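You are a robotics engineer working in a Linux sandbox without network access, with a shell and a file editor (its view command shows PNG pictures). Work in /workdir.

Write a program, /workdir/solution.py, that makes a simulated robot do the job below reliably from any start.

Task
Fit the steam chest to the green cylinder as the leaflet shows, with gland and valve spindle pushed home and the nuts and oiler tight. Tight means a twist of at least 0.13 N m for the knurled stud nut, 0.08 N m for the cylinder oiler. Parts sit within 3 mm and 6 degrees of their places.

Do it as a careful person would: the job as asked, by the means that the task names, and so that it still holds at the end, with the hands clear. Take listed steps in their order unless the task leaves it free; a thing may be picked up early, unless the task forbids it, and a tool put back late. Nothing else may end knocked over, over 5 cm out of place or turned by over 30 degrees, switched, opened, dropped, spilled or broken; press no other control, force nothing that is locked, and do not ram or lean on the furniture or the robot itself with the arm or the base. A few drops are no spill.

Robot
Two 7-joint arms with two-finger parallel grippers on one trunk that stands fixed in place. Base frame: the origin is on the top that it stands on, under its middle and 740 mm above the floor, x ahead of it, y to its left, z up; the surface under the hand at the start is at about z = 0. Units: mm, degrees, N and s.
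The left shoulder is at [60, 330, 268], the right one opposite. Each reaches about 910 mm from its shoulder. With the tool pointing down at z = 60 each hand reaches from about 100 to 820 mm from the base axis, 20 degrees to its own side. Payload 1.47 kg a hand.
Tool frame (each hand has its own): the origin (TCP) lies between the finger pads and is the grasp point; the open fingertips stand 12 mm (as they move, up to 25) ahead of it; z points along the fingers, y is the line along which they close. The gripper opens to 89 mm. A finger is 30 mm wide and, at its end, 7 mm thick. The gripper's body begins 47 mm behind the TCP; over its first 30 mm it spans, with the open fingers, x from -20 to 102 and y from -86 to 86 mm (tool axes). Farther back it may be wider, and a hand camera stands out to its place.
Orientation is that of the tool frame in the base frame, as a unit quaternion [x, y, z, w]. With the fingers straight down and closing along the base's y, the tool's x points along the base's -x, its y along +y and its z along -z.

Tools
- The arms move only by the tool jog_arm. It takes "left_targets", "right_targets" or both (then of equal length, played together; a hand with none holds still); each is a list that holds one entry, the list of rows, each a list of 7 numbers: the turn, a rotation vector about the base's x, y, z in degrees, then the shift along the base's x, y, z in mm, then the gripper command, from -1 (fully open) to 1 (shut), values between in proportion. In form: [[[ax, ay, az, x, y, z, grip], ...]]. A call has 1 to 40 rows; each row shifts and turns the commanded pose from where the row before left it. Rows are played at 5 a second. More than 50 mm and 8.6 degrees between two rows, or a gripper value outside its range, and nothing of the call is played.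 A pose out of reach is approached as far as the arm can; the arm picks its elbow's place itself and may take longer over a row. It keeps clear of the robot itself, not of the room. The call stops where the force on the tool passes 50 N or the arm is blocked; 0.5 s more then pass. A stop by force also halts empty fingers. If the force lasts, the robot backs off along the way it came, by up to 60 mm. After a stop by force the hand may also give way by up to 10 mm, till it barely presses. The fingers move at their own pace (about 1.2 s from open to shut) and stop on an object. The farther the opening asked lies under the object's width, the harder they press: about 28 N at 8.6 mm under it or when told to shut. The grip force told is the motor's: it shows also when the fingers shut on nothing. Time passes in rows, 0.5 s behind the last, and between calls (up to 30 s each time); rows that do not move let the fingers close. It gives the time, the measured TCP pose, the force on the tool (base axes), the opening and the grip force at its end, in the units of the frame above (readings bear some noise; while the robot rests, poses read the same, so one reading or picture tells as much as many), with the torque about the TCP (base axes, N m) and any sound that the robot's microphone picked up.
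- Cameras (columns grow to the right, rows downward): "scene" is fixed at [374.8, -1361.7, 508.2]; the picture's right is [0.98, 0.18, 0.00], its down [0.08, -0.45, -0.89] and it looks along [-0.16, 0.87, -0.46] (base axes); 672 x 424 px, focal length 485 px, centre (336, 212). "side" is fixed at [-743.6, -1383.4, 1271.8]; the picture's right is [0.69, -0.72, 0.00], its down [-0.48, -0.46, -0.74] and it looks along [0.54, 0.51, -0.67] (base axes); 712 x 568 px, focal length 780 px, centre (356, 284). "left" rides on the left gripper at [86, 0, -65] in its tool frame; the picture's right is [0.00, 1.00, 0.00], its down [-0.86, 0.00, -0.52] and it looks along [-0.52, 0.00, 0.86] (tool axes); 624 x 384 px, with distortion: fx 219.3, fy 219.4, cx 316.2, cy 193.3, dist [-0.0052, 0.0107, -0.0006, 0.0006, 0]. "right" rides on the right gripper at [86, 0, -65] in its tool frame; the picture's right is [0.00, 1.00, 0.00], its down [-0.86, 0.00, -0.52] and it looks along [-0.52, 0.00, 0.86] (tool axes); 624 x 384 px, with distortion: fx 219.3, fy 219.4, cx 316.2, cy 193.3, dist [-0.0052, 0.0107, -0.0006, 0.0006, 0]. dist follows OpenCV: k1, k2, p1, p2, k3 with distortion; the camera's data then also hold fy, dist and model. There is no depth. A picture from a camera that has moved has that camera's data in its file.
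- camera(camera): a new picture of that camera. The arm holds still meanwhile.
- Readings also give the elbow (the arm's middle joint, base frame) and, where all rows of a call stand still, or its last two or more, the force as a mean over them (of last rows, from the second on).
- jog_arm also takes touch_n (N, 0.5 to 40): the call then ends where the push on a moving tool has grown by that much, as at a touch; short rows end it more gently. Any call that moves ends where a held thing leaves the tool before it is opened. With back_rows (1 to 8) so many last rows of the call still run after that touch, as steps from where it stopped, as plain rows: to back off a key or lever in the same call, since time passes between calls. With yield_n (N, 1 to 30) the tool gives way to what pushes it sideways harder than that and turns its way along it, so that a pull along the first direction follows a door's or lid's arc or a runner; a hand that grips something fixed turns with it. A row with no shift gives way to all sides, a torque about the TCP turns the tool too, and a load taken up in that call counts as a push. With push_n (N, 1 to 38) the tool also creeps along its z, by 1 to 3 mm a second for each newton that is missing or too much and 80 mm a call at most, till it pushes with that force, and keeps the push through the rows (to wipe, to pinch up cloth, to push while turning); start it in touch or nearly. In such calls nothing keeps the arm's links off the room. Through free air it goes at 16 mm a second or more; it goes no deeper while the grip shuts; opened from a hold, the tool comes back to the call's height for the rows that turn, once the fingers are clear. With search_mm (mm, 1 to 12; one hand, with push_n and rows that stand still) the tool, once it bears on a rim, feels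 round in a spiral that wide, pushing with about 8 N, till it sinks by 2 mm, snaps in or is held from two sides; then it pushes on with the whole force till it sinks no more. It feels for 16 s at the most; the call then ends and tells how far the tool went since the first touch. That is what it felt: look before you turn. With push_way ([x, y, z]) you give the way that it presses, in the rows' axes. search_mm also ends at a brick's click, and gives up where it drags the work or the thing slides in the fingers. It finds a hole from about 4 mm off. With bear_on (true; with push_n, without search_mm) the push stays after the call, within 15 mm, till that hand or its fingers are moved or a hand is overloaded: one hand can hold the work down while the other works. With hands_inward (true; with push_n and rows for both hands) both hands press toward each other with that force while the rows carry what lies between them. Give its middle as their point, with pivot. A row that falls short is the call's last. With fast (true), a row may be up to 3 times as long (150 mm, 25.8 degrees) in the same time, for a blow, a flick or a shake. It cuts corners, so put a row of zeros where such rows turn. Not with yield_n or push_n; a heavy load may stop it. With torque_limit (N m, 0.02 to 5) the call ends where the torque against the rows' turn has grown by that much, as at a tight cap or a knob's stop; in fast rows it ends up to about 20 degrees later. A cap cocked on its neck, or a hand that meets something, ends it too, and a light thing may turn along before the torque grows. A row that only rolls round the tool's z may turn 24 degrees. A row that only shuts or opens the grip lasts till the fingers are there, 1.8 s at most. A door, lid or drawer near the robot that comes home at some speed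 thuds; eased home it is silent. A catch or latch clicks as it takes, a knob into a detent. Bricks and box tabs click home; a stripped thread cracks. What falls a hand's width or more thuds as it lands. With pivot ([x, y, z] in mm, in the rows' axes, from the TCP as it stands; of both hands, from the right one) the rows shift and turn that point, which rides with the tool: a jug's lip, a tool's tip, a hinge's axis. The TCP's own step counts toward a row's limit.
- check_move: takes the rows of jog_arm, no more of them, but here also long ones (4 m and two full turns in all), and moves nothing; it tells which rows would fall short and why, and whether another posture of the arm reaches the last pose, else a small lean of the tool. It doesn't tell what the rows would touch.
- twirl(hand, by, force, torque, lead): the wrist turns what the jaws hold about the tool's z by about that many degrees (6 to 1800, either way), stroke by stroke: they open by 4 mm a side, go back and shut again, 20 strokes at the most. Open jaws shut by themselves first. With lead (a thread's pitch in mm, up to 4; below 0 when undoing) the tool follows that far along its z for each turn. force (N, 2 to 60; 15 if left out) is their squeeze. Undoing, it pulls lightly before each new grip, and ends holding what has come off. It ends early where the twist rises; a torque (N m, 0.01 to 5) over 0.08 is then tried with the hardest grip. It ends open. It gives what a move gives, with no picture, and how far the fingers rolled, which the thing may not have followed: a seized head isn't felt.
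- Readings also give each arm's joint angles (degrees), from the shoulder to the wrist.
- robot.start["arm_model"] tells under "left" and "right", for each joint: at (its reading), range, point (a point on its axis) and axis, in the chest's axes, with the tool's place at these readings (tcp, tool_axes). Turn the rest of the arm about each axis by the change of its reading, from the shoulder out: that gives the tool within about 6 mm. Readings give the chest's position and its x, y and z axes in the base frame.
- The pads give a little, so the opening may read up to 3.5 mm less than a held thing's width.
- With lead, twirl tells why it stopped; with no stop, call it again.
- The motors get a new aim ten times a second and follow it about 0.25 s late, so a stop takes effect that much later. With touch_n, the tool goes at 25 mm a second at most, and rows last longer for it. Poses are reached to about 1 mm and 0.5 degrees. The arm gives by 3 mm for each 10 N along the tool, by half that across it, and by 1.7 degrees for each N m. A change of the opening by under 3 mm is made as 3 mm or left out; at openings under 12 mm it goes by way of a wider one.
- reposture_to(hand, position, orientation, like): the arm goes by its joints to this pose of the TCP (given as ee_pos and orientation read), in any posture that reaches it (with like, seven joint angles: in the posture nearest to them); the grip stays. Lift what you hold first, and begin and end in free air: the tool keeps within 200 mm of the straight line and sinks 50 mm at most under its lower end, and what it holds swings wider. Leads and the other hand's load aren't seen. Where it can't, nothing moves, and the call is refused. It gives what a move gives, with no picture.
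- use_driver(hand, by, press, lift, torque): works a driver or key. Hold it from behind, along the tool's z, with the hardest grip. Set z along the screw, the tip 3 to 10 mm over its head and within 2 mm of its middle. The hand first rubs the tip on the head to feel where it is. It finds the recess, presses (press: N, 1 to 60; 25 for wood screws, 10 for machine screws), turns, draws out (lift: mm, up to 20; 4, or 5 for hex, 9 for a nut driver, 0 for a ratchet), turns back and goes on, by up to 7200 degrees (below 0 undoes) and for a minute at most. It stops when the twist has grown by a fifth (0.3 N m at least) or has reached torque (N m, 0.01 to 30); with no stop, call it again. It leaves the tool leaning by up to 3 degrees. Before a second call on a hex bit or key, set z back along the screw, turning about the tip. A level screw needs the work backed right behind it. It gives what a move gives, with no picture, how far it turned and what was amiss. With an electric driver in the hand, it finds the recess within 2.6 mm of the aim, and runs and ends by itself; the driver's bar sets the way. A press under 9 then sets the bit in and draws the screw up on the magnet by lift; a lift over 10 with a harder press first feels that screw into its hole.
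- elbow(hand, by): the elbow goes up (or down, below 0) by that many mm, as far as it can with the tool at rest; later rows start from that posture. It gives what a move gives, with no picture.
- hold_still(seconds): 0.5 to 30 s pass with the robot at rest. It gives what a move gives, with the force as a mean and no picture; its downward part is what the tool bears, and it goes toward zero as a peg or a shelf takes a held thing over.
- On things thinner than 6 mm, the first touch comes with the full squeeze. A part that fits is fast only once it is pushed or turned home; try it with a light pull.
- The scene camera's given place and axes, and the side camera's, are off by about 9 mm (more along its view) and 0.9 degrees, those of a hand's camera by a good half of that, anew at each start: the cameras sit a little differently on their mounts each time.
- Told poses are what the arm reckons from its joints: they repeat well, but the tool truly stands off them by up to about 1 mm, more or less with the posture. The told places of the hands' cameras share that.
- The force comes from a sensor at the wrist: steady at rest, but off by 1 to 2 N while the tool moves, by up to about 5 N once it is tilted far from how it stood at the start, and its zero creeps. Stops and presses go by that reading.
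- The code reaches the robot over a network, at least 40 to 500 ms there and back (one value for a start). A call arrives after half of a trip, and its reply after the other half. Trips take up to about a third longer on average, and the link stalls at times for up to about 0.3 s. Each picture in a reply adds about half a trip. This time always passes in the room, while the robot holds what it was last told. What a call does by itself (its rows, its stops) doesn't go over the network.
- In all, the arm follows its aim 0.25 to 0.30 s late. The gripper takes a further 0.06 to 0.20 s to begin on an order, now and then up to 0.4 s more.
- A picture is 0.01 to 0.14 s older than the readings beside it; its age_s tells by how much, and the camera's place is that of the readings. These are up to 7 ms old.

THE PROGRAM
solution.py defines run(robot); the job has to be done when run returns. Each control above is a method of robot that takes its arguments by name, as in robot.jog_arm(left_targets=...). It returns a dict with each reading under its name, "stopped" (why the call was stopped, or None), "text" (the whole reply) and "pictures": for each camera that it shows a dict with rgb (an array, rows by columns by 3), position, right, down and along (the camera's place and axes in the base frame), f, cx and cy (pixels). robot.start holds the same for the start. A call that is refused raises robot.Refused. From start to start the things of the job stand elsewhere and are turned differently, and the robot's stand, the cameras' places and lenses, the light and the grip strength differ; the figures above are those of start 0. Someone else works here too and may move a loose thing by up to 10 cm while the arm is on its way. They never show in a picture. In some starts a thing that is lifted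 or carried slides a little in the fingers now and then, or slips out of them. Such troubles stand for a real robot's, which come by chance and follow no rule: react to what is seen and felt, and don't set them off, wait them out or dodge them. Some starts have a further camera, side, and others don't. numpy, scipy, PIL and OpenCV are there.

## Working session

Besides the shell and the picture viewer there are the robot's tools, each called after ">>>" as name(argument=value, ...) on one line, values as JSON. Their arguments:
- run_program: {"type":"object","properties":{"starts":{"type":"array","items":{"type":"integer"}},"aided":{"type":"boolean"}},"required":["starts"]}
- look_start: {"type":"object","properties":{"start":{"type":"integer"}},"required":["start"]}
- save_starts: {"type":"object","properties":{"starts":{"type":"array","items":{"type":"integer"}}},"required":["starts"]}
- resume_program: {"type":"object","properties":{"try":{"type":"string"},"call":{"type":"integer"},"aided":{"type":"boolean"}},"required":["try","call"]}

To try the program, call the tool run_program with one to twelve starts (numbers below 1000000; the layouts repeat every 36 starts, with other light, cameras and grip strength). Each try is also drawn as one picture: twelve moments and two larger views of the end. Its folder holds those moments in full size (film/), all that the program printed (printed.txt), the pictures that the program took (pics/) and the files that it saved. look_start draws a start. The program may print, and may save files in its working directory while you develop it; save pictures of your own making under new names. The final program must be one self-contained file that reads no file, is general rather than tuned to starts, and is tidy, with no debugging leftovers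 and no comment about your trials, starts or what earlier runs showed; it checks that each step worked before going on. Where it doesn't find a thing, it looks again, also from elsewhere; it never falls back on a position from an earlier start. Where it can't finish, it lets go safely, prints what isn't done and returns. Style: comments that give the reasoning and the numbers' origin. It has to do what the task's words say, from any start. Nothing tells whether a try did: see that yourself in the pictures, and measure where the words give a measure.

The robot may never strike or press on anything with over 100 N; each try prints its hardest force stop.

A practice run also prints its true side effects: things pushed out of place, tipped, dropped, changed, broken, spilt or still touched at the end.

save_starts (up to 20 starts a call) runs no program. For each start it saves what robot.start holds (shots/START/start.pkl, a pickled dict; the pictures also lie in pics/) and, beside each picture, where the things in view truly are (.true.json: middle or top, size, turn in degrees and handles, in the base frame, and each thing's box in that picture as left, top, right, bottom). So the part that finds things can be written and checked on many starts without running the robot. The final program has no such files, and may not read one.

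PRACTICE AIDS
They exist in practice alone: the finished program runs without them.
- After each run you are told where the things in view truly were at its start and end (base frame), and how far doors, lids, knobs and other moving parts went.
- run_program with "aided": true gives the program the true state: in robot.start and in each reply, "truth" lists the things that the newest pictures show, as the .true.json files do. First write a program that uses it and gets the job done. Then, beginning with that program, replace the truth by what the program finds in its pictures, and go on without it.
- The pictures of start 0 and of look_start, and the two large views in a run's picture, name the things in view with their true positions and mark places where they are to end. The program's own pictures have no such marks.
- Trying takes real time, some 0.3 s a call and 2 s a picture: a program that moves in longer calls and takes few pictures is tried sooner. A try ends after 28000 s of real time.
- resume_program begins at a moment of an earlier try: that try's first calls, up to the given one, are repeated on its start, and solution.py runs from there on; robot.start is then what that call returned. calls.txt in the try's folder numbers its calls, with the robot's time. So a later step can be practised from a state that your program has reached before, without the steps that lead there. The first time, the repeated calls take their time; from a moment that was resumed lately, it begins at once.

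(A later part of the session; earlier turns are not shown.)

>>> run_program(starts=[1116,1120,1122,1123,1125,1126,1127,1129,1131,1132,1134,1135], aided=true)

```text
start 1116: the program ran to its end; ended at 661 s after 357 calls; force stops 0; side effects: none; picture: runs/062_start1116/film.png
truly, at the start (base frame, mm): copper gasket middle [180.0, -193.0, 21.0], turned -80.0 degrees; steam chest middle [90.0, -546.0, 13.0], turned -114.0 degrees; slide valve middle [175.0, -475.0, 11.0], turned 32.0 degrees; brass gland middle [203.0, -331.0, 10.0], turned 115.0 degrees; valve spindle middle [117.0, -686.0, 25.0], turned -117.0 degrees; copper gasket middle [274.0, -177.0, 21.0], turned -80.0 degrees; chest cover middle [373.0, -343.0, 13.0], turned 100.0 degrees; cylinder oiler middle [68.0, -787.0, 12.0], turned 15.0 degrees; knurled stud nut middle [373.0, -879.0, 6.0], turned -91.0 degrees; knurled stud nut middle [186.0, -572.0, 6.0], turned -175.0 degrees; knurled stud nut middle [353.0, -837.0, 6.0], turned 57.0 degrees; knurled stud nut middle [269.0, -718.0, 6.0], turned -98.0 degrees; spindle rest middle [115.0, -688.0, 14.0], turned -117.0 degrees; flanged axle bush middle [356.0, 80.0, 26.0], turned -90.0 degrees; domed hub cap middle [381.0, 5.0, 12.0], turned -90.0 degrees; steel spoke middle [256.0, 25.0, 22.0], turned 1.0 degrees
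truly, at the end (base frame, mm): copper gasket middle [295.0, -485.0, 111.0], turned 90.0 degrees; steam chest middle [296.0, -484.0, 93.0], turned -90.0 degrees; slide valve middle [295.0, -485.0, 89.0], turned -90.0 degrees; brass gland middle [296.0, -534.0, 92.0], turned -90.0 degrees; valve spindle middle [296.0, -507.0, 92.0], turned -90.0 degrees; copper gasket middle [295.0, -484.0, 79.0], turned 90.0 degrees; chest cover middle [373.0, -343.0, 13.0], turned 100.0 degrees; cylinder oiler middle [68.0, -787.0, 12.0], turned 15.0 degrees; knurled stud nut middle [373.0, -879.0, 6.0], turned -91.0 degrees; knurled stud nut middle [186.0, -572.0, 6.0], turned -175.0 degrees; knurled stud nut middle [353.0, -837.0, 6.0], turned 57.0 degrees; knurled stud nut middle [269.0, -718.0, 6.0], turned -98.0 degrees; spindle rest middle [115.0, -688.0, 14.0], turned -117.0 degrees; green cylinder middle [296.0, -504.0, 65.0], turned -90.0 degrees
Setback with the second gasket: the gasket is not in its place.
Setback with the second gasket: the gasket is not in its place.
Setback with the second gasket: the gasket is not in its place.
Setback with the second gasket: the gasket is not in its place.
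Setback with the second gasket: the gasket is not in its place.
Not fitted: the second gasket, the cover, nut 1, nut 2, nut 3, nut 4, the oiler.
661 s; real 898 cpu 96

start 1120: the program ran to its end; ended at 1907 s after 611 calls; force stops 0; side effects: none; picture: runs/062_start1120/film.png
truly, at the start (base frame, mm): copper gasket middle [151.0, 141.0, 21.0], turned -111.0 degrees; steam chest middle [438.0, -135.0, 13.0], turned 103.0 degrees; slide valve middle [120.0, -235.0, 11.0], turned -7.0 degrees; brass gland middle [294.0, -80.0, 10.0], turned 159.0 degrees; valve spindle middle [178.0, -352.0, 25.0], turned -70.0 degrees; copper gasket middle [240.0, 108.0, 21.0], turned -111.0 degrees; chest cover middle [418.0, -303.0, 13.0], turned -67.0 degrees; cylinder oiler middle [189.0, -238.0, 12.0], turned 45.0 degrees; knurled stud nut middle [207.0, -118.0, 6.0], turned 31.0 degrees; knurled stud nut middle [325.0, -470.0, 6.0], turned -73.0 degrees; knurled stud nut middle [290.0, -425.0, 6.0], turned -33.0 degrees; knurled stud nut middle [394.0, -419.0, 6.0], turned -115.0 degrees; green cylinder middle [296.0, -204.0, 65.0], turned -90.0 degrees; leaflet middle [601.0, -168.0, 133.0], turned -91.0 degrees; spindle rest middle [178.0, -355.0, 14.0], turned -70.0 degrees; gasket rack middle [196.0, 125.0, 10.0], turned -111.0 degrees
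truly, at the end (base frame, mm): copper gasket middle [296.0, -185.0, 107.0], turned -90.0 degrees; steam chest middle [296.0, -184.0, 93.0], turned -90.0 degrees; slide valve middle [295.0, -184.0, 89.0], turned -90.0 degrees; brass gland middle [296.0, -233.0, 92.0], turned -90.0 degrees; valve spindle middle [296.0, -206.0, 92.0], turned -90.0 degrees; copper gasket middle [295.0, -185.0, 79.0], turned 90.0 degrees; chest cover middle [296.0, -184.0, 121.0], turned 90.0 degrees; cylinder oiler middle [296.0, -184.0, 145.0], turned 119.0 degrees; knurled stud nut middle [317.0, -224.0, 122.0], turned -44.0 degrees; knurled stud nut middle [317.0, -144.0, 122.0], turned -132.0 degrees; knurled stud nut middle [274.0, -144.0, 122.0], turned -121.0 degrees; knurled stud nut middle [274.0, -224.0, 122.0], turned 154.0 degrees; idler gear middle [131.0, -840.0, 19.0], turned -73.0 degrees; double gear middle [6.0, -835.0, 19.0], turned -56.0 degrees; steel spoke middle [256.0, 481.0, 22.0], turned 1.0 degrees; steel spoke middle [256.0, 442.0, 22.0], turned 0.0 degrees
Setback with the valve spindle: the spindle is not in its place.
The steam chest is fitted.
1907 s; real 2901 cpu 147

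start 1122: the program ran to its end; ended at 1873 s after 573 calls; force stops 0; side effects: none; picture: runs/062_start1122/film.png
truly, at the start (base frame, mm): copper gasket middle [260.0, 311.0, 21.0], turned -66.0 degrees; steam chest middle [131.0, 162.0, 13.0], turned -1.0 degrees; slide valve middle [350.0, 158.0, 11.0], turned 67.0 degrees; brass gland middle [295.0, -309.0, 10.0], turned -133.0 degrees; valve spindle middle [285.0, -164.0, 25.0], turned -113.0 degrees; copper gasket middle [347.0, 350.0, 21.0], turned -66.0 degrees; chest cover middle [415.0, 61.0, 13.0], turned 86.0 degrees; cylinder oiler middle [184.0, -403.0, 12.0], turned -109.0 degrees; knurled stud nut middle [367.0, -121.0, 6.0], turned -16.0 degrees; knurled stud nut middle [197.0, -22.0, 6.0], turned 7.0 degrees; knurled stud nut middle [156.0, -119.0, 6.0], turned -116.0 degrees; knurled stud nut middle [203.0, -189.0, 6.0], turned 21.0 degrees; gasket rack middle [304.0, 330.0, 10.0], turned -66.0 degrees; green cylinder middle [296.0, -4.0, 65.0], turned -90.0 degrees; leaflet middle [601.0, -12.0, 133.0], turned -90.0 degrees; spindle rest middle [283.0, -166.0, 14.0], turned -113.0 degrees
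truly, at the end (base frame, mm): copper gasket middle [297.0, 14.0, 79.0], turned 91.0 degrees; steam chest middle [296.0, 14.0, 93.0], turned -90.0 degrees; slide valve middle [296.0, 16.0, 89.0], turned -90.0 degrees; brass gland middle [297.0, -91.0, 65.0], turned -90.0 degrees; valve spindle middle [296.0, -67.0, 76.0], turned -90.0 degrees; copper gasket middle [297.0, 14.0, 107.0], turned 90.0 degrees; chest cover middle [296.0, 15.0, 121.0], turned 90.0 degrees; cylinder oiler middle [296.0, 15.0, 145.0], turned 91.0 degrees; knurled stud nut middle [275.0, 54.0, 122.0], turned -55.0 degrees; knurled stud nut middle [318.0, -26.0, 122.0], turned -92.0 degrees; knurled stud nut middle [275.0, -26.0, 122.0], turned -115.0 degrees; knurled stud nut middle [318.0, 54.0, 122.0], turned -95.0 degrees; idler gear middle [131.0, -640.0, 19.0], turned -73.0 degrees; steel spoke middle [256.0, 681.0, 22.0], turned 1.0 degrees; steel spoke middle [256.0, 642.0, 22.0], turned 0.0 degrees; steel spoke middle [256.0, 603.0, 22.0], turned -1.0 degrees
Setback with the valve spindle: the spindle is not in its place.
Setback with the valve spindle: the spindle is not in its place.
Setback with the valve spindle: the spindle is not in its place.
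Setback with the valve spindle: the spindle is not in its place.
Setback with the valve spindle: the spindle is not in its place.
Not fitted: the valve spindle.
1873 s; real 2688 cpu 117

start 1123: the program ran to its end; ended at 1874 s after 550 calls; force stops 0; side effects: none; picture: runs/062_start1123/film.png
truly, at the start (base frame, mm): copper gasket middle [211.0, 353.0, 21.0], turned -96.0 degrees; steam chest middle [153.0, 117.0, 13.0], turned -48.0 degrees; slide valve middle [108.0, 22.0, 11.0], turned -36.0 degrees; brass gland middle [231.0, -424.0, 10.0], turned 96.0 degrees; valve spindle middle [209.0, -293.0, 25.0], turned -83.0 degrees; copper gasket middle [306.0, 343.0, 21.0], turned -96.0 degrees; chest cover middle [426.0, 21.0, 13.0], turned -20.0 degrees; cylinder oiler middle [313.0, -317.0, 12.0], turned 44.0 degrees; knurled stud nut middle [362.0, -239.0, 6.0], turned -150.0 degrees; knurled stud nut middle [378.0, -128.0, 6.0], turned -49.0 degrees; knurled stud nut middle [386.0, 148.0, 6.0], turned -72.0 degrees; knurled stud nut middle [209.0, -3.0, 6.0], turned -26.0 degrees; green cylinder middle [296.0, -4.0, 65.0], turned -90.0 degrees; leaflet middle [601.0, 25.0, 133.0], turned -92.0 degrees; spindle rest middle [208.0, -296.0, 14.0], turned -83.0 degrees; gasket rack middle [259.0, 348.0, 10.0], turned -96.0 degrees
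truly, at the end (base frame, mm): copper gasket middle [295.0, 15.0, 107.0], turned -91.0 degrees; steam chest middle [296.0, 15.0, 93.0], turned -90.0 degrees; slide valve middle [296.0, 16.0, 89.0], turned 89.0 degrees; brass gland middle [295.0, -34.0, 92.0], turned -90.0 degrees; valve spindle middle [295.0, -7.0, 92.0], turned -90.0 degrees; copper gasket middle [295.0, 15.0, 79.0], turned 90.0 degrees; chest cover middle [295.0, 15.0, 121.0], turned -91.0 degrees; cylinder oiler middle [295.0, 15.0, 145.0], turned 110.0 degrees; knurled stud nut middle [317.0, 55.0, 122.0], turned 118.0 degrees; knurled stud nut middle [274.0, 55.0, 122.0], turned -130.0 degrees; knurled stud nut middle [274.0, -25.0, 122.0], turned -39.0 degrees; knurled stud nut middle [317.0, -25.0, 122.0], turned -124.0 degrees; steel spoke middle [256.0, 681.0, 22.0], turned 1.0 degrees; idler gear middle [131.0, -640.0, 19.0], turned -73.0 degrees; steel spoke middle [256.0, 642.0, 22.0], turned 0.0 degrees; steel spoke middle [256.0, 603.0, 22.0], turned -1.0 degrees
Setback with the second gasket: the gasket is not in its place.
The steam chest is fitted.
1874 s; real 2872 cpu 171

start 1125: the program ran to its end; ended at 1783 s after 517 calls; force stops 0; side effects: none; picture: runs/062_start1125/film.png
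truly, at the start (base frame, mm): copper gasket middle [302.0, 287.0, 21.0], turned -63.0 degrees; steam chest middle [155.0, 185.0, 13.0], turned 145.0 degrees; slide valve middle [171.0, -6.0, 11.0], turned -137.0 degrees; brass gland middle [392.0, -4.0, 10.0], turned 155.0 degrees; valve spindle middle [117.0, -203.0, 25.0], turned -67.0 degrees; copper gasket middle [387.0, 331.0, 21.0], turned -63.0 degrees; chest cover middle [408.0, 163.0, 13.0], turned -177.0 degrees; cylinder oiler middle [294.0, -157.0, 12.0], turned -13.0 degrees; knurled stud nut middle [83.0, 80.0, 6.0], turned -102.0 degrees; knurled stud nut middle [312.0, -279.0, 6.0], turned 147.0 degrees; knurled stud nut middle [261.0, 162.0, 6.0], turned 160.0 degrees; knurled stud nut middle [263.0, -207.0, 6.0], turned -48.0 degrees; gasket rack middle [344.0, 309.0, 10.0], turned -63.0 degrees; green cylinder middle [296.0, -4.0, 65.0], turned -90.0 degrees; leaflet middle [596.0, -4.0, 133.0], turned -92.0 degrees; domed hub cap middle [381.0, 505.0, 12.0], turned -90.0 degrees
truly, at the end (base frame, mm): copper gasket middle [296.0, 15.0, 79.0], turned 90.0 degrees; steam chest middle [296.0, 16.0, 93.0], turned -90.0 degrees; slide valve middle [296.0, 15.0, 89.0], turned -90.0 degrees; brass gland middle [295.0, -33.0, 92.0], turned -90.0 degrees; valve spindle middle [296.0, -6.0, 92.0], turned -90.0 degrees; copper gasket middle [297.0, 16.0, 107.0], turned 90.0 degrees; chest cover middle [297.0, 15.0, 121.0], turned 90.0 degrees; cylinder oiler middle [297.0, 15.0, 145.0], turned 88.0 degrees; knurled stud nut middle [275.0, -25.0, 122.0], turned 149.0 degrees; knurled stud nut middle [318.0, 55.0, 122.0], turned -81.0 degrees; knurled stud nut middle [318.0, -25.0, 122.0], turned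 105.0 degrees; knurled stud nut middle [275.0, 55.0, 122.0], turned -58.0 degrees; idler gear middle [131.0, -640.0, 19.0], turned -73.0 degrees; spoke rack middle [256.0, 603.0, 10.0], turned -90.0 degrees; steel spoke middle [256.0, 564.0, 22.0], turned 0.0 degrees; double gear middle [6.0, -635.0, 19.0], turned -56.0 degrees
The steam chest is fitted.
1783 s; real 2634 cpu 136

start 1126: the program ran to its end; ended at 1900 s after 492 calls; force stops 0; side effects: none; picture: runs/062_start1126/film.png
truly, at the start (base frame, mm): copper gasket middle [246.0, 115.0, 21.0], turned -103.0 degrees; steam chest middle [94.0, -129.0, 13.0], turned 149.0 degrees; slide valve middle [335.0, 192.0, 11.0], turned 86.0 degrees; brass gland middle [459.0, -164.0, 10.0], turned 163.0 degrees; valve spindle middle [198.0, -420.0, 25.0], turned -81.0 degrees; copper gasket middle [340.0, 93.0, 21.0], turned -103.0 degrees; chest cover middle [266.0, -42.0, 13.0], turned 79.0 degrees; cylinder oiler middle [87.0, -498.0, 12.0], turned 95.0 degrees; knurled stud nut middle [355.0, -351.0, 6.0], turned -154.0 degrees; knurled stud nut middle [384.0, -281.0, 6.0], turned 103.0 degrees; knurled stud nut middle [308.0, -351.0, 6.0], turned 85.0 degrees; knurled stud nut middle [274.0, -412.0, 6.0], turned -3.0 degrees; leaflet middle [604.0, -152.0, 133.0], turned -92.0 degrees; green cylinder middle [296.0, -204.0, 65.0], turned -90.0 degrees; gasket rack middle [293.0, 104.0, 10.0], turned -103.0 degrees; spindle rest middle [197.0, -423.0, 14.0], turned -81.0 degrees
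truly, at the end (base frame, mm): copper gasket middle [297.0, -183.0, 107.0], turned 90.0 degrees; steam chest middle [297.0, -183.0, 93.0], turned -90.0 degrees; slide valve middle [296.0, -182.0, 89.0], turned -90.0 degrees; brass gland middle [297.0, -233.0, 92.0], turned -90.0 degrees; valve spindle middle [297.0, -206.0, 92.0], turned -90.0 degrees; copper gasket middle [296.0, -183.0, 79.0], turned 90.0 degrees; chest cover middle [296.0, -183.0, 121.0], turned -90.0 degrees; cylinder oiler middle [296.0, -183.0, 145.0], turned 177.0 degrees; knurled stud nut middle [275.0, -224.0, 122.0], turned -177.0 degrees; knurled stud nut middle [318.0, -224.0, 122.0], turned 82.0 degrees; knurled stud nut middle [275.0, -144.0, 122.0], turned -37.0 degrees; knurled stud nut middle [318.0, -144.0, 122.0], turned -66.0 degrees; idler gear middle [131.0, -840.0, 19.0], turned -73.0 degrees; double gear middle [6.0, -835.0, 19.0], turned -56.0 degrees; steel spoke middle [256.0, 481.0, 22.0], turned 1.0 degrees; steel spoke middle [256.0, 442.0, 22.0], turned 0.0 degrees
The steam chest is fitted.
1900 s; real 2839 cpu 87

start 1127: the program ran to its end; ended at 1867 s after 534 calls; force stops 0; side effects: none; picture: runs/062_start1127/film.png
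truly, at the start (base frame, mm): copper gasket middle [186.0, 223.0, 21.0], turned -91.0 degrees; steam chest middle [420.0, -87.0, 13.0], turned -125.0 degrees; slide valve middle [468.0, 246.0, 11.0], turned 174.0 degrees; brass gland middle [422.0, -236.0, 10.0], turned 13.0 degrees; valve spindle middle [214.0, -368.0, 25.0], turned -69.0 degrees; copper gasket middle [282.0, 222.0, 21.0], turned -91.0 degrees; chest cover middle [342.0, 86.0, 13.0], turned -87.0 degrees; cylinder oiler middle [344.0, -462.0, 12.0], turned 60.0 degrees; knurled stud nut middle [494.0, -281.0, 6.0], turned 104.0 degrees; knurled stud nut middle [211.0, -35.0, 6.0], turned -91.0 degrees; knurled stud nut middle [148.0, -364.0, 6.0], turned 146.0 degrees; knurled stud nut middle [201.0, -145.0, 6.0], turned 123.0 degrees; green cylinder middle [296.0, -104.0, 65.0], turned -90.0 degrees; gasket rack middle [234.0, 223.0, 10.0], turned -91.0 degrees; leaflet middle [598.0, -18.0, 133.0], turned -90.0 degrees; domed hub cap middle [381.0, 405.0, 12.0], turned -90.0 degrees
truly, at the end (base frame, mm): copper gasket middle [295.0, -85.0, 107.0], turned -91.0 degrees; steam chest middle [295.0, -84.0, 93.0], turned -91.0 degrees; slide valve middle [295.0, -83.0, 89.0], turned 89.0 degrees; brass gland middle [294.0, -134.0, 92.0], turned -91.0 degrees; valve spindle middle [294.0, -107.0, 92.0], turned -91.0 degrees; copper gasket middle [296.0, -85.0, 79.0], turned -91.0 degrees; chest cover middle [296.0, -84.0, 121.0], turned -90.0 degrees; cylinder oiler middle [296.0, -84.0, 145.0], turned -176.0 degrees; knurled stud nut middle [274.0, -125.0, 122.0], turned 12.0 degrees; knurled stud nut middle [274.0, -45.0, 122.0], turned -128.0 degrees; knurled stud nut middle [317.0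, -45.0, 122.0], turned -48.0 degrees; knurled stud nut middle [317.0, -125.0, 122.0], turned -108.0 degrees; idler gear middle [131.0, -740.0, 19.0], turned -73.0 degrees; double gear middle [6.0, -735.0, 19.0], turned -56.0 degrees; spoke rack middle [256.0, 503.0, 10.0], turned -90.0 degrees; steel spoke middle [256.0, 464.0, 22.0], turned 0.0 degrees
Setback with nut 4: the arm fell short of its aim.
The steam chest is fitted.
1867 s; real 2687 cpu 190

start 1129: the program ran to its end; ended at 1896 s after 573 calls; force stops 0; side effects: none; picture: runs/062_start1129/film.png
truly, at the start (base frame, mm): copper gasket middle [328.0, 263.0, 21.0], turned -119.0 degrees; steam chest middle [236.0, 51.0, 13.0], turned 16.0 degrees; slide valve middle [146.0, -32.0, 11.0], turned 61.0 degrees; brass gland middle [197.0, -180.0, 10.0], turned 177.0 degrees; valve spindle middle [201.0, -365.0, 25.0], turned -118.0 degrees; copper gasket middle [411.0, 215.0, 21.0], turned -119.0 degrees; chest cover middle [386.0, 75.0, 13.0], turned 97.0 degrees; cylinder oiler middle [353.0, -352.0, 12.0], turned 4.0 degrees; knurled stud nut middle [404.0, -109.0, 6.0], turned -80.0 degrees; knurled stud nut middle [520.0, -329.0, 6.0], turned 49.0 degrees; knurled stud nut middle [194.0, -81.0, 6.0], turned 43.0 degrees; knurled stud nut middle [180.0, -277.0, 6.0], turned -164.0 degrees; gasket rack middle [370.0, 239.0, 10.0], turned -119.0 degrees; leaflet middle [597.0, -5.0, 133.0], turned -92.0 degrees; green cylinder middle [296.0, -104.0, 65.0], turned -90.0 degrees; spindle rest middle [199.0, -367.0, 14.0], turned -118.0 degrees
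truly, at the end (base frame, mm): copper gasket middle [296.0, -85.0, 107.0], turned 90.0 degrees; steam chest middle [296.0, -85.0, 93.0], turned -90.0 degrees; slide valve middle [296.0, -86.0, 89.0], turned 90.0 degrees; brass gland middle [296.0, -134.0, 92.0], turned -91.0 degrees; valve spindle middle [296.0, -107.0, 92.0], turned -91.0 degrees; copper gasket middle [296.0, -85.0, 79.0], turned 89.0 degrees; chest cover middle [297.0, -85.0, 121.0], turned 90.0 degrees; cylinder oiler middle [297.0, -85.0, 145.0], turned 102.0 degrees; knurled stud nut middle [275.0, -45.0, 122.0], turned -175.0 degrees; knurled stud nut middle [318.0, -45.0, 122.0], turned 38.0 degrees; knurled stud nut middle [318.0, -125.0, 122.0], turned -32.0 degrees; knurled stud nut middle [275.0, -125.0, 122.0], turned 110.0 degrees; idler gear middle [131.0, -740.0, 19.0], turned -73.0 degrees; steel spoke middle [256.0, 542.0, 22.0], turned 0.0 degrees; double gear middle [6.0, -735.0, 19.0], turned -56.0 degrees; steel spoke middle [256.0, 503.0, 22.0], turned -1.0 degrees
Setback with the cover: the cover slipped out of the fingers.
The steam chest is fitted.
1896 s; real 2959 cpu 147

start 1131: the program ran to its end; ended at 2681 s after 932 calls; force stops 0; side effects: none; picture: runs/062_start1131/film.png
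truly, at the start (base frame, mm): copper gasket middle [171.0, -20.0, 21.0], turned -91.0 degrees; steam chest middle [77.0, -161.0, 13.0], turned -129.0 degrees; slide valve middle [205.0, -179.0, 11.0], turned -144.0 degrees; brass gland middle [331.0, -453.0, 10.0], turned -71.0 degrees; valve spindle middle [64.0, -511.0, 25.0], turned -120.0 degrees; copper gasket middle [267.0, -21.0, 21.0], turned -91.0 degrees; chest cover middle [390.0, -130.0, 13.0], turned 102.0 degrees; cylinder oiler middle [331.0, -400.0, 12.0], turned -82.0 degrees; knurled stud nut middle [336.0, -353.0, 6.0], turned -2.0 degrees; knurled stud nut middle [215.0, -547.0, 6.0], turned 21.0 degrees; knurled stud nut middle [212.0, -613.0, 6.0], turned -62.0 degrees; knurled stud nut middle [163.0, -456.0, 6.0], turned 139.0 degrees; spindle rest middle [62.0, -513.0, 14.0], turned -120.0 degrees; idler gear middle [81.0, -990.0, 19.0], turned -73.0 degrees; gasket rack middle [219.0, -21.0, 10.0], turned -91.0 degrees; double gear middle [-44.0, -985.0, 19.0], turned -56.0 degrees
truly, at the end (base frame, mm): copper gasket middle [246.0, -336.0, 107.0], turned -90.0 degrees; steam chest middle [245.0, -334.0, 93.0], turned -90.0 degrees; slide valve middle [246.0, -335.0, 89.0], turned 90.0 degrees; brass gland middle [245.0, -384.0, 92.0], turned -90.0 degrees; valve spindle middle [245.0, -357.0, 92.0], turned -91.0 degrees; copper gasket middle [246.0, -336.0, 79.0], turned -90.0 degrees; chest cover middle [246.0, -335.0, 121.0], turned -90.0 degrees; cylinder oiler middle [336.0, -476.0, 12.0], turned -12.0 degrees; knurled stud nut middle [267.0, -375.0, 122.0], turned -139.0 degrees; knurled stud nut middle [215.0, -547.0, 6.0], turned 21.0 degrees; knurled stud nut middle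 [212.0, -613.0, 6.0], turned -62.0 degrees; knurled stud nut middle [304.0, -640.0, 6.0], turned -17.0 degrees; spindle rest middle [62.0, -513.0, 14.0], turned -121.0 degrees; green cylinder middle [246.0, -354.0, 65.0], turned -90.0 degrees
Setback with the cover: the cover slipped out of the fingers.
Setback with the cover: the cover slipped out of the fingers.
Setback with the cover: the cover slipped out of the fingers.
Setback with the cover: the cover slipped out of the fingers.
solution.py:2204: UserWarning: Gimbal lock detected. Setting third angle to zero since it is not possible to uniquely determine all angles.
  self.look_for(part)
Setback with nut 2: there is no grip from which the nut can be fitted.
Setback with nut 2: there is no grip from which the nut can be fitted.
Setback with nut 2: there is no grip from which the nut can be fitted.
Setback with nut 2: there is no grip from which the nut can be fitted.
Setback with nut 2: the nut slipped out of the fingers.
Not fitted: nut 2, nut 3, nut 4, the oiler.
2681 s; real 3557 cpu 1308

start 1132: the program ran to its end; ended at 1791 s after 520 calls; force stops 0; side effects: none; picture: runs/062_start1132/film.png
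truly, at the start (base frame, mm): copper gasket middle [205.0, 318.0, 21.0], turned -67.0 degrees; steam chest middle [423.0, 96.0, 13.0], turned -175.0 degrees; slide valve middle [277.0, 189.0, 11.0], turned 123.0 degrees; brass gland middle [535.0, -208.0, 10.0], turned -34.0 degrees; valve spindle middle [108.0, -178.0, 25.0], turned -89.0 degrees; copper gasket middle [293.0, 356.0, 21.0], turned -67.0 degrees; chest cover middle [445.0, 251.0, 13.0], turned -98.0 degrees; cylinder oiler middle [384.0, -307.0, 12.0], turned 101.0 degrees; knurled stud nut middle [174.0, -2.0, 6.0], turned -77.0 degrees; knurled stud nut middle [125.0, -60.0, 6.0], turned 105.0 degrees; knurled stud nut middle [278.0, -248.0, 6.0], turned -59.0 degrees; knurled stud nut middle [426.0, -89.0, 6.0], turned -21.0 degrees; green cylinder middle [296.0, -4.0, 65.0], turned -90.0 degrees; leaflet middle [594.0, 61.0, 133.0], turned -90.0 degrees; gasket rack middle [249.0, 337.0, 10.0], turned -67.0 degrees; spindle rest middle [107.0, -181.0, 14.0], turned -89.0 degrees
truly, at the end (base frame, mm): copper gasket middle [296.0, 15.0, 79.0], turned 90.0 degrees; steam chest middle [297.0, 16.0, 93.0], turned -90.0 degrees; slide valve middle [296.0, 15.0, 89.0], turned 91.0 degrees; brass gland middle [297.0, -33.0, 92.0], turned -90.0 degrees; valve spindle middle [297.0, -6.0, 92.0], turned -90.0 degrees; copper gasket middle [296.0, 16.0, 107.0], turned 90.0 degrees; chest cover middle [296.0, 16.0, 121.0], turned -90.0 degrees; cylinder oiler middle [296.0, 16.0, 145.0], turned 115.0 degrees; knurled stud nut middle [317.0, -25.0, 122.0], turned -153.0 degrees; knurled stud nut middle [274.0, -25.0, 122.0], turned 32.0 degrees; knurled stud nut middle [317.0, 55.0, 122.0], turned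 -156.0 degrees; knurled stud nut middle [274.0, 55.0, 122.0], turned -20.0 degrees; steel spoke middle [256.0, 681.0, 22.0], turned 1.0 degrees; idler gear middle [131.0, -640.0, 19.0], turned -73.0 degrees; steel spoke middle [256.0, 642.0, 22.0], turned 0.0 degrees; steel spoke middle [256.0, 603.0, 22.0], turned -1.0 degrees
Setback with the valve spindle: the arm fell short of its aim.
The steam chest is fitted.
1791 s; real 2599 cpu 133

start 1134: the program ran to its end; ended at 1861 s after 585 calls; force stops 0; side effects: none; picture: runs/062_start1134/film.png
truly, at the start (base frame, mm): copper gasket middle [230.0, 350.0, 21.0], turned -95.0 degrees; steam chest middle [22.0, 127.0, 13.0], turned 59.0 degrees; slide valve middle [401.0, 211.0, 11.0], turned -78.0 degrees; brass gland middle [358.0, -73.0, 10.0], turned -32.0 degrees; valve spindle middle [221.0, -149.0, 25.0], turned -79.0 degrees; copper gasket middle [326.0, 342.0, 21.0], turned -95.0 degrees; chest cover middle [353.0, 128.0, 13.0], turned -89.0 degrees; cylinder oiler middle [141.0, -3.0, 12.0], turned 43.0 degrees; knurled stud nut middle [347.0, -363.0, 6.0], turned -41.0 degrees; knurled stud nut middle [323.0, -173.0, 6.0], turned -74.0 degrees; knurled stud nut middle [361.0, 37.0, 6.0], turned -148.0 degrees; knurled stud nut middle [418.0, 24.0, 6.0], turned 14.0 degrees; leaflet middle [541.0, 91.0, 133.0], turned -90.0 degrees; green cylinder middle [246.0, 46.0, 65.0], turned -90.0 degrees; spindle rest middle [221.0, -153.0, 14.0], turned -79.0 degrees; gasket rack middle [278.0, 346.0, 10.0], turned -95.0 degrees
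truly, at the end (base frame, mm): copper gasket middle [246.0, 64.0, 79.0], turned -90.0 degrees; steam chest middle [245.0, 66.0, 93.0], turned -90.0 degrees; slide valve middle [246.0, 65.0, 89.0], turned 90.0 degrees; brass gland middle [246.0, 16.0, 92.0], turned -90.0 degrees; valve spindle middle [246.0, 43.0, 92.0], turned -90.0 degrees; copper gasket middle [245.0, 65.0, 107.0], turned 90.0 degrees; chest cover middle [245.0, 65.0, 121.0], turned -90.0 degrees; cylinder oiler middle [245.0, 65.0, 145.0], turned 98.0 degrees; knurled stud nut middle [268.0, 105.0, 122.0], turned -136.0 degrees; knurled stud nut middle [224.0, 25.0, 122.0], turned -110.0 degrees; knurled stud nut middle [267.0, 25.0, 122.0], turned -89.0 degrees; knurled stud nut middle [225.0, 105.0, 122.0], turned -34.0 degrees; idler gear middle [81.0, -590.0, 19.0], turned -73.0 degrees; leaflet middle [375.0, -800.0, 133.0], turned -90.0 degrees; domed hub cap middle [331.0, 555.0, 12.0], turned -90.0 degrees; double gear middle [-44.0, -585.0, 19.0], turned -56.0 degrees
Setback with the slide valve: the fingers did not get hold of the valve.
Setback with the slide valve: the valve is not in its place.
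Setback with the oiler: the oiler slipped out of the fingers.
The steam chest is fitted.
1861 s; real 2692 cpu 130

start 1135: the program ran to its end; ended at 2406 s after 739 calls; force stops 0; side effects: none; picture: runs/062_start1135/film.png
truly, at the start (base frame, mm): copper gasket middle [225.0, 229.0, 21.0], turned -84.0 degrees; steam chest middle [288.0, 81.0, 13.0], turned 141.0 degrees; slide valve middle [528.0, 238.0, 11.0], turned -78.0 degrees; brass gland middle [379.0, -220.0, 10.0], turned -126.0 degrees; valve spindle middle [191.0, -351.0, 25.0], turned -106.0 degrees; copper gasket middle [320.0, 240.0, 21.0], turned -84.0 degrees; chest cover middle [452.0, 172.0, 13.0], turned -3.0 degrees; cylinder oiler middle [390.0, -94.0, 12.0], turned -78.0 degrees; knurled stud nut middle [209.0, -462.0, 6.0], turned -120.0 degrees; knurled stud nut middle [446.0, -58.0, 6.0], turned 150.0 degrees; knurled stud nut middle [471.0, -382.0, 6.0], turned -56.0 degrees; knurled stud nut middle [186.0, -132.0, 6.0], turned 64.0 degrees; leaflet middle [602.0, -102.0, 133.0], turned -90.0 degrees; green cylinder middle [296.0, -104.0, 65.0], turned -90.0 degrees; gasket rack middle [273.0, 234.0, 10.0], turned -84.0 degrees; spindle rest middle [190.0, -354.0, 14.0], turned -106.0 degrees
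truly, at the end (base frame, mm): copper gasket middle [295.0, -85.0, 79.0], turned 89.0 degrees; steam chest middle [295.0, -85.0, 93.0], turned -90.0 degrees; slide valve middle [295.0, -85.0, 89.0], turned -91.0 degrees; brass gland middle [294.0, -134.0, 92.0], turned -91.0 degrees; valve spindle middle [295.0, -107.0, 92.0], turned -91.0 degrees; copper gasket middle [296.0, -86.0, 107.0], turned 89.0 degrees; chest cover middle [296.0, -85.0, 121.0], turned -90.0 degrees; cylinder oiler middle [296.0, -85.0, 145.0], turned 66.0 degrees; knurled stud nut middle [318.0, -46.0, 122.0], turned -46.0 degrees; knurled stud nut middle [275.0, -46.0, 122.0], turned 54.0 degrees; knurled stud nut middle [274.0, -126.0, 122.0], turned -18.0 degrees; knurled stud nut middle [317.0, -126.0, 122.0], turned -91.0 degrees; idler gear middle [131.0, -740.0, 19.0], turned -73.0 degrees; steel spoke middle [256.0, 581.0, 22.0], turned 1.0 degrees; steel spoke middle [256.0, 542.0, 22.0], turned 0.0 degrees; double gear middle [6.0, -735.0, 19.0], turned -56.0 degrees
Setback with the chest: the chest catches on its way in.
Setback with the chest: the valve has been knocked out of place.
Setback with the second gasket: the gasket is not in its place.
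Setback with the second gasket: the gasket is not in its place.
Setback with the cover: the fingers did not get hold of the cover.
The steam chest is fitted.
2406 s; real 3470 cpu 160
```

```bash
cd /workdir; awk '/===== 6 /{f=1} f' runs/062_start1116/log.txt | grep -v "check" | cut -c1-260 | head -70
```

```text
===== 6 the second gasket cpu 69 real 683
245 460s jog_a r 1  [ 295.5 -529.4  182.5   90.1   20.     0.1] e [ 0.  -0.1  0. ] F [-0.5, -1.1, 0.5] T [0.13, -0.07, -0.06] w 71.7 J7 79.9 el 440  
247 464s jog_a r 15  [ 178.1 -193.4   92.4   99.4    0.2   -0.1] e [-0.4 -0.4  0.2] F [0.4, 0.0, 0.7] T [0.01, 0.04, -0.01] w 71.7 J7 151.1 el 438  
248 camera right
250 469s jog_a r 1  [ 178.3 -193.7   92.5   99.4    0.     0. ] e [-0.3 -0.7  0.3] F [0.2, -0.3, 0.3] T [0.04, 0.02, -0.02] w 71.7 J7 151.1 el 439  
   # grasp gasket (array([0., 1., 0.]), 58)  [ 178.58 -193.03   37.23   99.46    0.      0.  ] 5.290314701097486
251 473s jog_a r 14 {'touch_n': 6} [ 178.9 -193.4   37.9   99.5    0.     0.2] e [ 0.3 -0.4  0.7] F [0.1, -0.1, 0.3] T [0.02, -0.01, -0.02] w 71.7 J7 170.7 el 398  
252 474s jog_a r 1  [ 178.8 -193.4   38.2   99.5    0.     0. ] e [ 0.1 -0.3  0.8] F [-0.1, -0.3, 1.1] T [0.04, 0.01, -0.01] w 57.9 J7 170.7 el 398  
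253 476s jog_a r 2  [ 178.3 -193.6   44.    99.5    0.     0.2] e [-0.4 -0.5  0.6] F [0.1, -0.1, -0.4] T [0.02, -0.01, -0.01] w 57.9 J7 170.0 el 393  
254 477s jog_a r 4  [ 178.6 -193.4   70.3   99.5    0.     0.2] e [-0.1 -0.3  0.9] F [0.1, -0.3, -0.5] T [0.06, 0.02, -0.02] w 57.9 J7 168.6 el 369  
256 483s jog_a r 26  [ 294.5 -529.5  186.5  -90.3   -0.1    0.1] e [-0.4 -0.3  0.7] F [0.1, -0.2, -0.4] T [0.03, 0.0, -0.01] w 57.9 J7 -70.1 el 268  
257 camera right
   # assembly [ 294.71 -483.91   -0.26  -90.12    0.02   -0.02] 0.76 297
258 486s jog_a r 3  [ 293.7 -484.9  186.5  -89.8   -0.1    0.1] e [-0.4  0.3  0.6] F [0.1, -0.1, -0.3] T [0.01, 0.01, -0.02] w 57.9 J7 -63.8 el 273  
259 488s jog_a r 7 {'touch_n': 5} [ 294.2 -484.7  151.6  -89.8   -0.2    0.2] e [ 0.1  0.5 -0.4] F [-0.1, 0.1, -0.7] T [-0.01, -0.01, 0.0] w 57.9 J7 -64.6 el 254  
260 489s jog_a r 1  [ 293.9 -484.6  152.3  -89.8    0.2   -0.2] e [-0.1  1.   0.4] F [-0.2, -0.2, -0.4] T [0.02, -0.04, 0.0] w 57.9 J7 -64.3 el 256  
261 490s jog_a r 1  [ 294.3 -486.   152.   -89.8    0.2   -0.2] e [0.1 0.1 0.1] F [0.1, -0.1, -0.5] T [0.02, 0.0, 0.0] w 57.9 J7 -64.5 el 256  
262 491s jog_a r 1  [ 293.8 -484.4  151.7  -89.8    0.2   -0.2] e [-0.2  1.  -0.2] F [0.0, -0.1, -0.6] T [0.02, -0.01, 0.0] w 57.9 J7 -64.3 el 256  
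263 493s jog_a r 19 {'touch_n': 3} [ 294.9 -484.9  146.7  -89.8    0.3   -0.2] e [ 0.9  0.5 17.1] F [0.9, -0.1, -0.8] T [0.02, -0.06, -0.05] w 57.9 J7 -64.5 el 255 stopped in row 6 (right hand): the force on the tool changed by as much as was asked; the comman
   # slide gasket 22.7 [ 0.9   0.   -0.2   0.   -0.05 -0.05]
264 498s jog_a r 24 {'push_n': 3, 'push_way': [-0.0, 0.0, -1.0]} [ 294.8 -484.9  133.7  -89.7    0.     0.2] e [ -0.1   0.  -13. ] F [3.0, -0.7, 0.3] T [0.06, -0.06, -0.14] w 57.9 J7 -65.4 el 250  
265 499s jog_a r 1  [ 294.7 -484.8  132.6  -89.8    0.2    0.1] e [-0.8  0.2 -1.1] F [0.0, -0.3, -0.5] T [0.03, -0.02, -0.01] w 57.9 J7 -65.3 el 250  
266 501s jog_a r 15 {'touch_n': 3} [ 294.7 -485.   130.8  -89.8    0.1   -0.1] e [-0.8  0.  14.5] F [0.0, 0.1, 0.4] T [0.06, 0.01, -0.01] w 57.9 J7 -65.4 el 250 stopped in row 3 (right hand): the force on the tool changed by as much as was asked; the commanded
   # slide gasket 6.8 [ 0.    0.2   1.    0.04  0.02 -0.01]
267 502s jog_a r 1  [ 294.7 -484.9  130.8  -89.8    0.1   -0.1] e [0.  0.1 0. ] F [0.0, -0.2, 0.0] T [0.03, 0.0, -0.01] w 69.9 J7 -65.4 el 250  
268 504s jog_a r 3  [ 294.7 -485.3  141.1  -89.8    0.1    0.1] e [-0.  -0.3  0.3] F [0.2, -0.1, 0.1] T [0.01, 0.02, -0.02] w 69.9 J7 -65.3 el 256  
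269 506s jog_a r 3  [ 294.5 -485.1  175.2  -89.8    0.1   -0.1] e [-0.3 -0.1 -0.6] F [-0.1, 0.0, -0.2] T [0.0, -0.02, -0.02] w 69.9 J7 -64.5 el 273  
271 507s jog_a r 2  [ 293.9 -530.1  184.9  -90.2    0.     0. ] e [-0.8 -1.1 -0.8] F [-0.1, 0.0, -0.2] T [0.0, -0.01, 0.0] w 88.8 J7 -70.8 el 273  
272 camera right
   # assembly [ 295.16 -483.84   -0.96  -90.15    0.05   -0.02] 0.68 295
   # seated gasket [ 0.12 -0.89  3.77] 3.2620745941071236 0.98 0.9
274 515s jog_a r 30  [ 267.3 -511.4  196.4   44.7   -0.1    0. ] e [ 0.9  0.8 -0.3] F [0.0, -0.1, -0.2] T [0.01, 0.02, -0.01] w 88.8 J7 129.7 el 459  
275 camera right
   # assembly [ 294.9  -484.4    -0.51  -90.23    0.     -0.  ] 0.62 369
   # seated gasket [ 0.28 -1.06  4.87] 3.3415838574395655 0.96 0.87
   # SETBACK the gasket is not in its place
===== 6 the second gasket cpu 76 real 768
277 518s jog_a r 6  [ 255.  -504.1  183.4    0.     0.2   -0.1] e [ 0.2  0.1 -0.1] F [-0.5, 0.0, -0.1] T [0.01, -0.07, -0.01] w 88.8 J7 165.0 el 485  
278 camera right
   # assembly [ 294.66 -484.     -0.66  -90.37    0.04   -0.02] 0.71 301
279 521s jog_a r 1  [ 255.1 -504.2  184.    -0.1    0.1   -0.1] e [ 0.2 -0.   0.5] F [-0.1, -0.1, -0.1] T [0.01, -0.01, -0.01] w 72.0 J7 165.1 el 485  
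281 529s jog_a r 36  [ 294.6 -479.4  184.5  -90.3   -0.1   -0.4] e [0.  1.3 0.9] F [0.1, -0.4, 0.0] T [0.06, 0.01, -0.01] w 72.0 J7 -62.3 el 276  
282 camera right
   # assembly [ 294.85 -483.44   -0.2   -89.99    0.1    -0.  ] 0.69 274
284 534s jog_a r 2  [ 294.6 -479.3  184.2  -89.9   -0.    -0.5] e [-0.1  1.1  0.6] F [0.0, -0.3, 0.2] T [0.04, 0.0, -0.01] w 72.0 J7 -62.7 el 276  
   # grasp gasket (array([0., 1., 0.]), 58)  [ 294.21 -480.39  128.59  -89.95    0.     -0.54] 5.761745641830174
285 537s jog_a r 14 {'touch_n': 6} [ 294.7 -479.5  129.   -89.9   -0.    -0.5] e [0.5 0.9 0.4] F [-0.2, -0.1, 0.2] T [0.01, -0.04, -0.01] w 72.0 J7 -64.5 el 256  
286 539s jog_a r 1  [ 294.9 -479.5  129.2  -89.9   -0.    -0.5] e [0.6 0.7 0.5] F [1.0, -0.2, 0.5] T [0.02, -0.05, -0.03] w 57.9 J7 -64.5 el 256  
287 540s jog_a r 1  [ 294.9 -479.5  129.2  -89.9   -0.    -0.5] e [0.6 0.7 0.5] F [-0.2, -0.1, 0.1] T [0.01, -0.04, -0.02] w 69.9 J7 -64.5 el 256  
288 542s jog_a r 3  [ 294.7 -479.   138.8  -89.9   -0.    -0.5] e [0.3 1.2 0.1] F [-0.2, -0.3, 0.1] T [0.05, -0.03, -0.02] w 69.9 J7 -64.3 el 261  
289 543s jog_a r 3  [ 294.5 -478.4  174.7  -89.9   -0.    -0.5] e [-0.2  1.8  1. ] F [-0.2, -0.3, 0.3] T [0.06, -0.03, -0.02] w 69.9 J7 -63.4 el 278  
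291 544s jog_a r 2  [ 295.4 -522.6  188.4  -89.9    3.2   -0. ] e [0.5 1.5 0.2] F [0.0, -0.3, 0.1] T [0.02, -0.01, -0.02] w 88.8 J7 -69.2 el 284  
292 camera right
   # assembly [ 294.99 -483.64   -0.38  -90.1     0.13   -0.  ] 0.72 287
   # seated gasket [ 0.45 -0.94  3.32] 3.5793897893072186 0.93 0.9
294 552s jog_a r 30  [ 268.2 -510.7  197.1   44.9   -0.     0.3] e [1.6 1.2 0.3] F [-0.1, -0.4, 0.0] T [0.06, -0.02, -0.02] w 88.8 J7 128.2 el 465  
295 camera right
   # assembly [ 294.74 -484.8    -0.27  -90.13   -0.06    0.02] 0.64 357
   # seated gasket [ 0.17 -1.12  4.9 ] 3.1132125025742443 0.96 0.86
   # SETBACK the gasket is not in its place
===== 6 the second gasket cpu 81 real 798
297 556s jog_a r 6  [ 254.1 -504.6  183.5    0.     0.    -0.2] e [-0.6  0.  -0.2] F [-0.2, -0.2, 0.1] T [0.03, -0.03, 0.0] w 88.8 J7 163.9 el 488  
298 camera right
   # assembly [ 295.15 -484.37   -0.49  -90.24    0.03    0.01] 0.72 306
299 559s jog_a r 1  [ 254.1 -504.9  183.6    0.2    0.1   -0.2] e [-0.5 -0.3 -0.1] F [-0.3, -0.3, 0.0] T [0.03, -0.04, -0.01] w 72.0 J7 163.7 el 488  
301 562s jog_a r 12  [ 294.1 -480.6  184.1   90.     0.2    0.3] e [-0.3  0.3  0.2] F [-0.2, -0.1, 0.0] T [0.01, -0.04, -0.01] w 72.0 J7 93.6 el 459  
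302 camera right
   # assembly [ 294.8  -484.78    0.14  -90.03   -0.03    0.02] 0.65 348
304 566s jog_a r 1  [ 293.9 -480.7  184.1   89.8    0.2    0.3] e [-0.8  0.2  0.2] F [-0.1, -0.1, -0.1] T [0.0, -0.02, -0.02] w 72.0 J7 93.7 el 459  
   # grasp gasket (array([0., 1., 0.]), 58)  [ 294.09 -480.87  128.86   89.87    0.      0.6 ] 5.865963074167681
```

```bash
cd /workdir; sed -n 60,330p src/a_shapes.py | grep -n -i "shoulder\|STUD" ; for s in 1123 1135; do echo == $s; awk '/===== 6 /{f=1} /===== 7 /{f=0} f' runs/062_start$s/log.txt | grep "# \|====" | cut -c1-200; done
```

```text
175:STUDS = [np.array([x, y, 0.0]) for x, y in ((40, 21.5), (-40, -21.5), (40, -21.5), (-40, 21.5))]
176:STUD_TOP = 130
177:SHOULDER = 113          # where a stud's thread ends, and a plate can hang
194:    for stud in STUDS:
195:        s.lathe(None, stud, Z, [(78, 2.45), (STUD_TOP - 2, 2.5)], sides=8)
196:        s.circle(stud + STUD_TOP * Z, Z, 1.5)
202:    for stud in STUDS:
203:        s.circle(stud + z * Z, -Z, 3.2, 12)
242:    """The origin is on the axis, at the shoulder between the spigot and the hexagon."""
== 1123
===== 6 the second gasket cpu 72 real 633
   # grasp gasket (array([0., 1., 0.]), 58)  [211.26 362.17  35.33  84.16 -43.     0.  ] 11.68756365457196
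   # assembly [296.14  15.84  -0.93 -89.83   0.03   0.  ] 0.67 294
   # slide gasket 12.0 [-0.3   0.    0.4   0.04 -0.03  0.03]
   # assembly [296.65  16.17  -0.95 -89.96   0.05   0.04] 0.6 313
   # seated gasket [-0.48 -0.48  6.75] 0.27155613104401694 0.96 0.88
   # assembly [296.08  16.5   -0.93 -90.52   0.07  -0.03] 0.73 279
   # seated gasket [-0.22  0.24  7.73] 0.6626442598004653 0.96 0.79
   # SETBACK the gasket is not in its place
===== 6 the second gasket cpu 77 real 682
   # assembly [295.83  15.99  -0.92 -90.37   0.06  -0.07] 0.8 283
   # assembly [296.09  15.82  -0.37 -90.03  -0.04  -0.04] 0.59 363
   # grasp gasket (array([0., 1., 0.]), 58)  [296.02  16.96 130.03  89.91   0.     0.45] 5.823407407811402
   # slide gasket 6.8 [ 0.   -0.6  -0.2   0.01  0.03  0.02]
   # assembly [296.09  16.07  -0.32 -90.12   0.02  -0.01] 0.69 286
   # seated gasket [-0.57 -0.1   0.12] 0.7685754174639381 0.97 0.88
== 1135
===== 6 the second gasket cpu 71 real 950
   # grasp gasket (array([0., 1., 0.]), 58)  [320.94 240.6   37.23 -83.82   0.     0.  ] 5.118619051127766
   # assembly [296.34 -84.16   0.08 -90.02   0.01  -0.03] 0.8 281
   # slide gasket 22.5 [-0.4  -0.2  -0.1   0.03  0.02  0.02]
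   # slide gasket 6.7 [-0.1  -0.5   0.9   0.09  0.04  0.  ]
   # assembly [296.06 -84.1   -0.03 -90.05  -0.01  -0.02] 0.75 262
   # seated gasket [-0.3   0.83  6.69] 0.4170106780186928 0.99 0.9
   # assembly [297.29 -83.44  -1.63 -90.14   0.08  -0.01] 0.76 263
   # seated gasket [0.07 0.38 8.2 ] 0.6782596777881587 0.96 0.13
   # SETBACK the gasket is not in its place
===== 6 the second gasket cpu 75 real 1009
   # assembly [297.19 -83.88  -0.9  -90.32   0.05   0.  ] 0.68 279
   # assembly [295.54 -85.86   0.11 -90.16  -0.03  -0.  ] 0.71 332
   # grasp gasket (array([0., 1., 0.]), 58)  [296.43 -85.26 129.81  89.89   0.     0.6 ] 6.215928184847854
   # assembly [295.31 -85.13  -0.25 -90.34   0.03   0.02] 0.75 268
   # seated gasket [-0.8   0.77  7.24] 0.29919531379264325 0.98 0.89
   # assembly [295.83 -86.08  -0.23 -90.38  -0.03  -0.  ] 0.68 318
   # seated gasket [-0.65  0.71  7.79] 0.5663804252433323 0.91 0.87
   # SETBACK the gasket is not in its place
===== 6 the second gasket cpu 79 real 1036
   # assembly [296.44 -85.81  -0.45 -90.51   0.03   0.02] 0.7 280
   # assembly [295.58 -85.95  -0.04 -90.26  -0.05  -0.01] 0.66 320
   # grasp gasket (array([0., 1., 0.]), 58)  [296.34 -84.92 130.79  89.66   0.    -0.11] 5.814484876449001
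   # slide gasket 7.6 [ 0.   -0.3   0.2   0.01  0.02  0.01]
   # assembly [295.38 -85.43  -0.06 -90.29   0.02   0.02] 0.81 282
   # seated gasket [-0.26 -0.27  0.1 ] 0.42520384383276544 0.98 0.88
```

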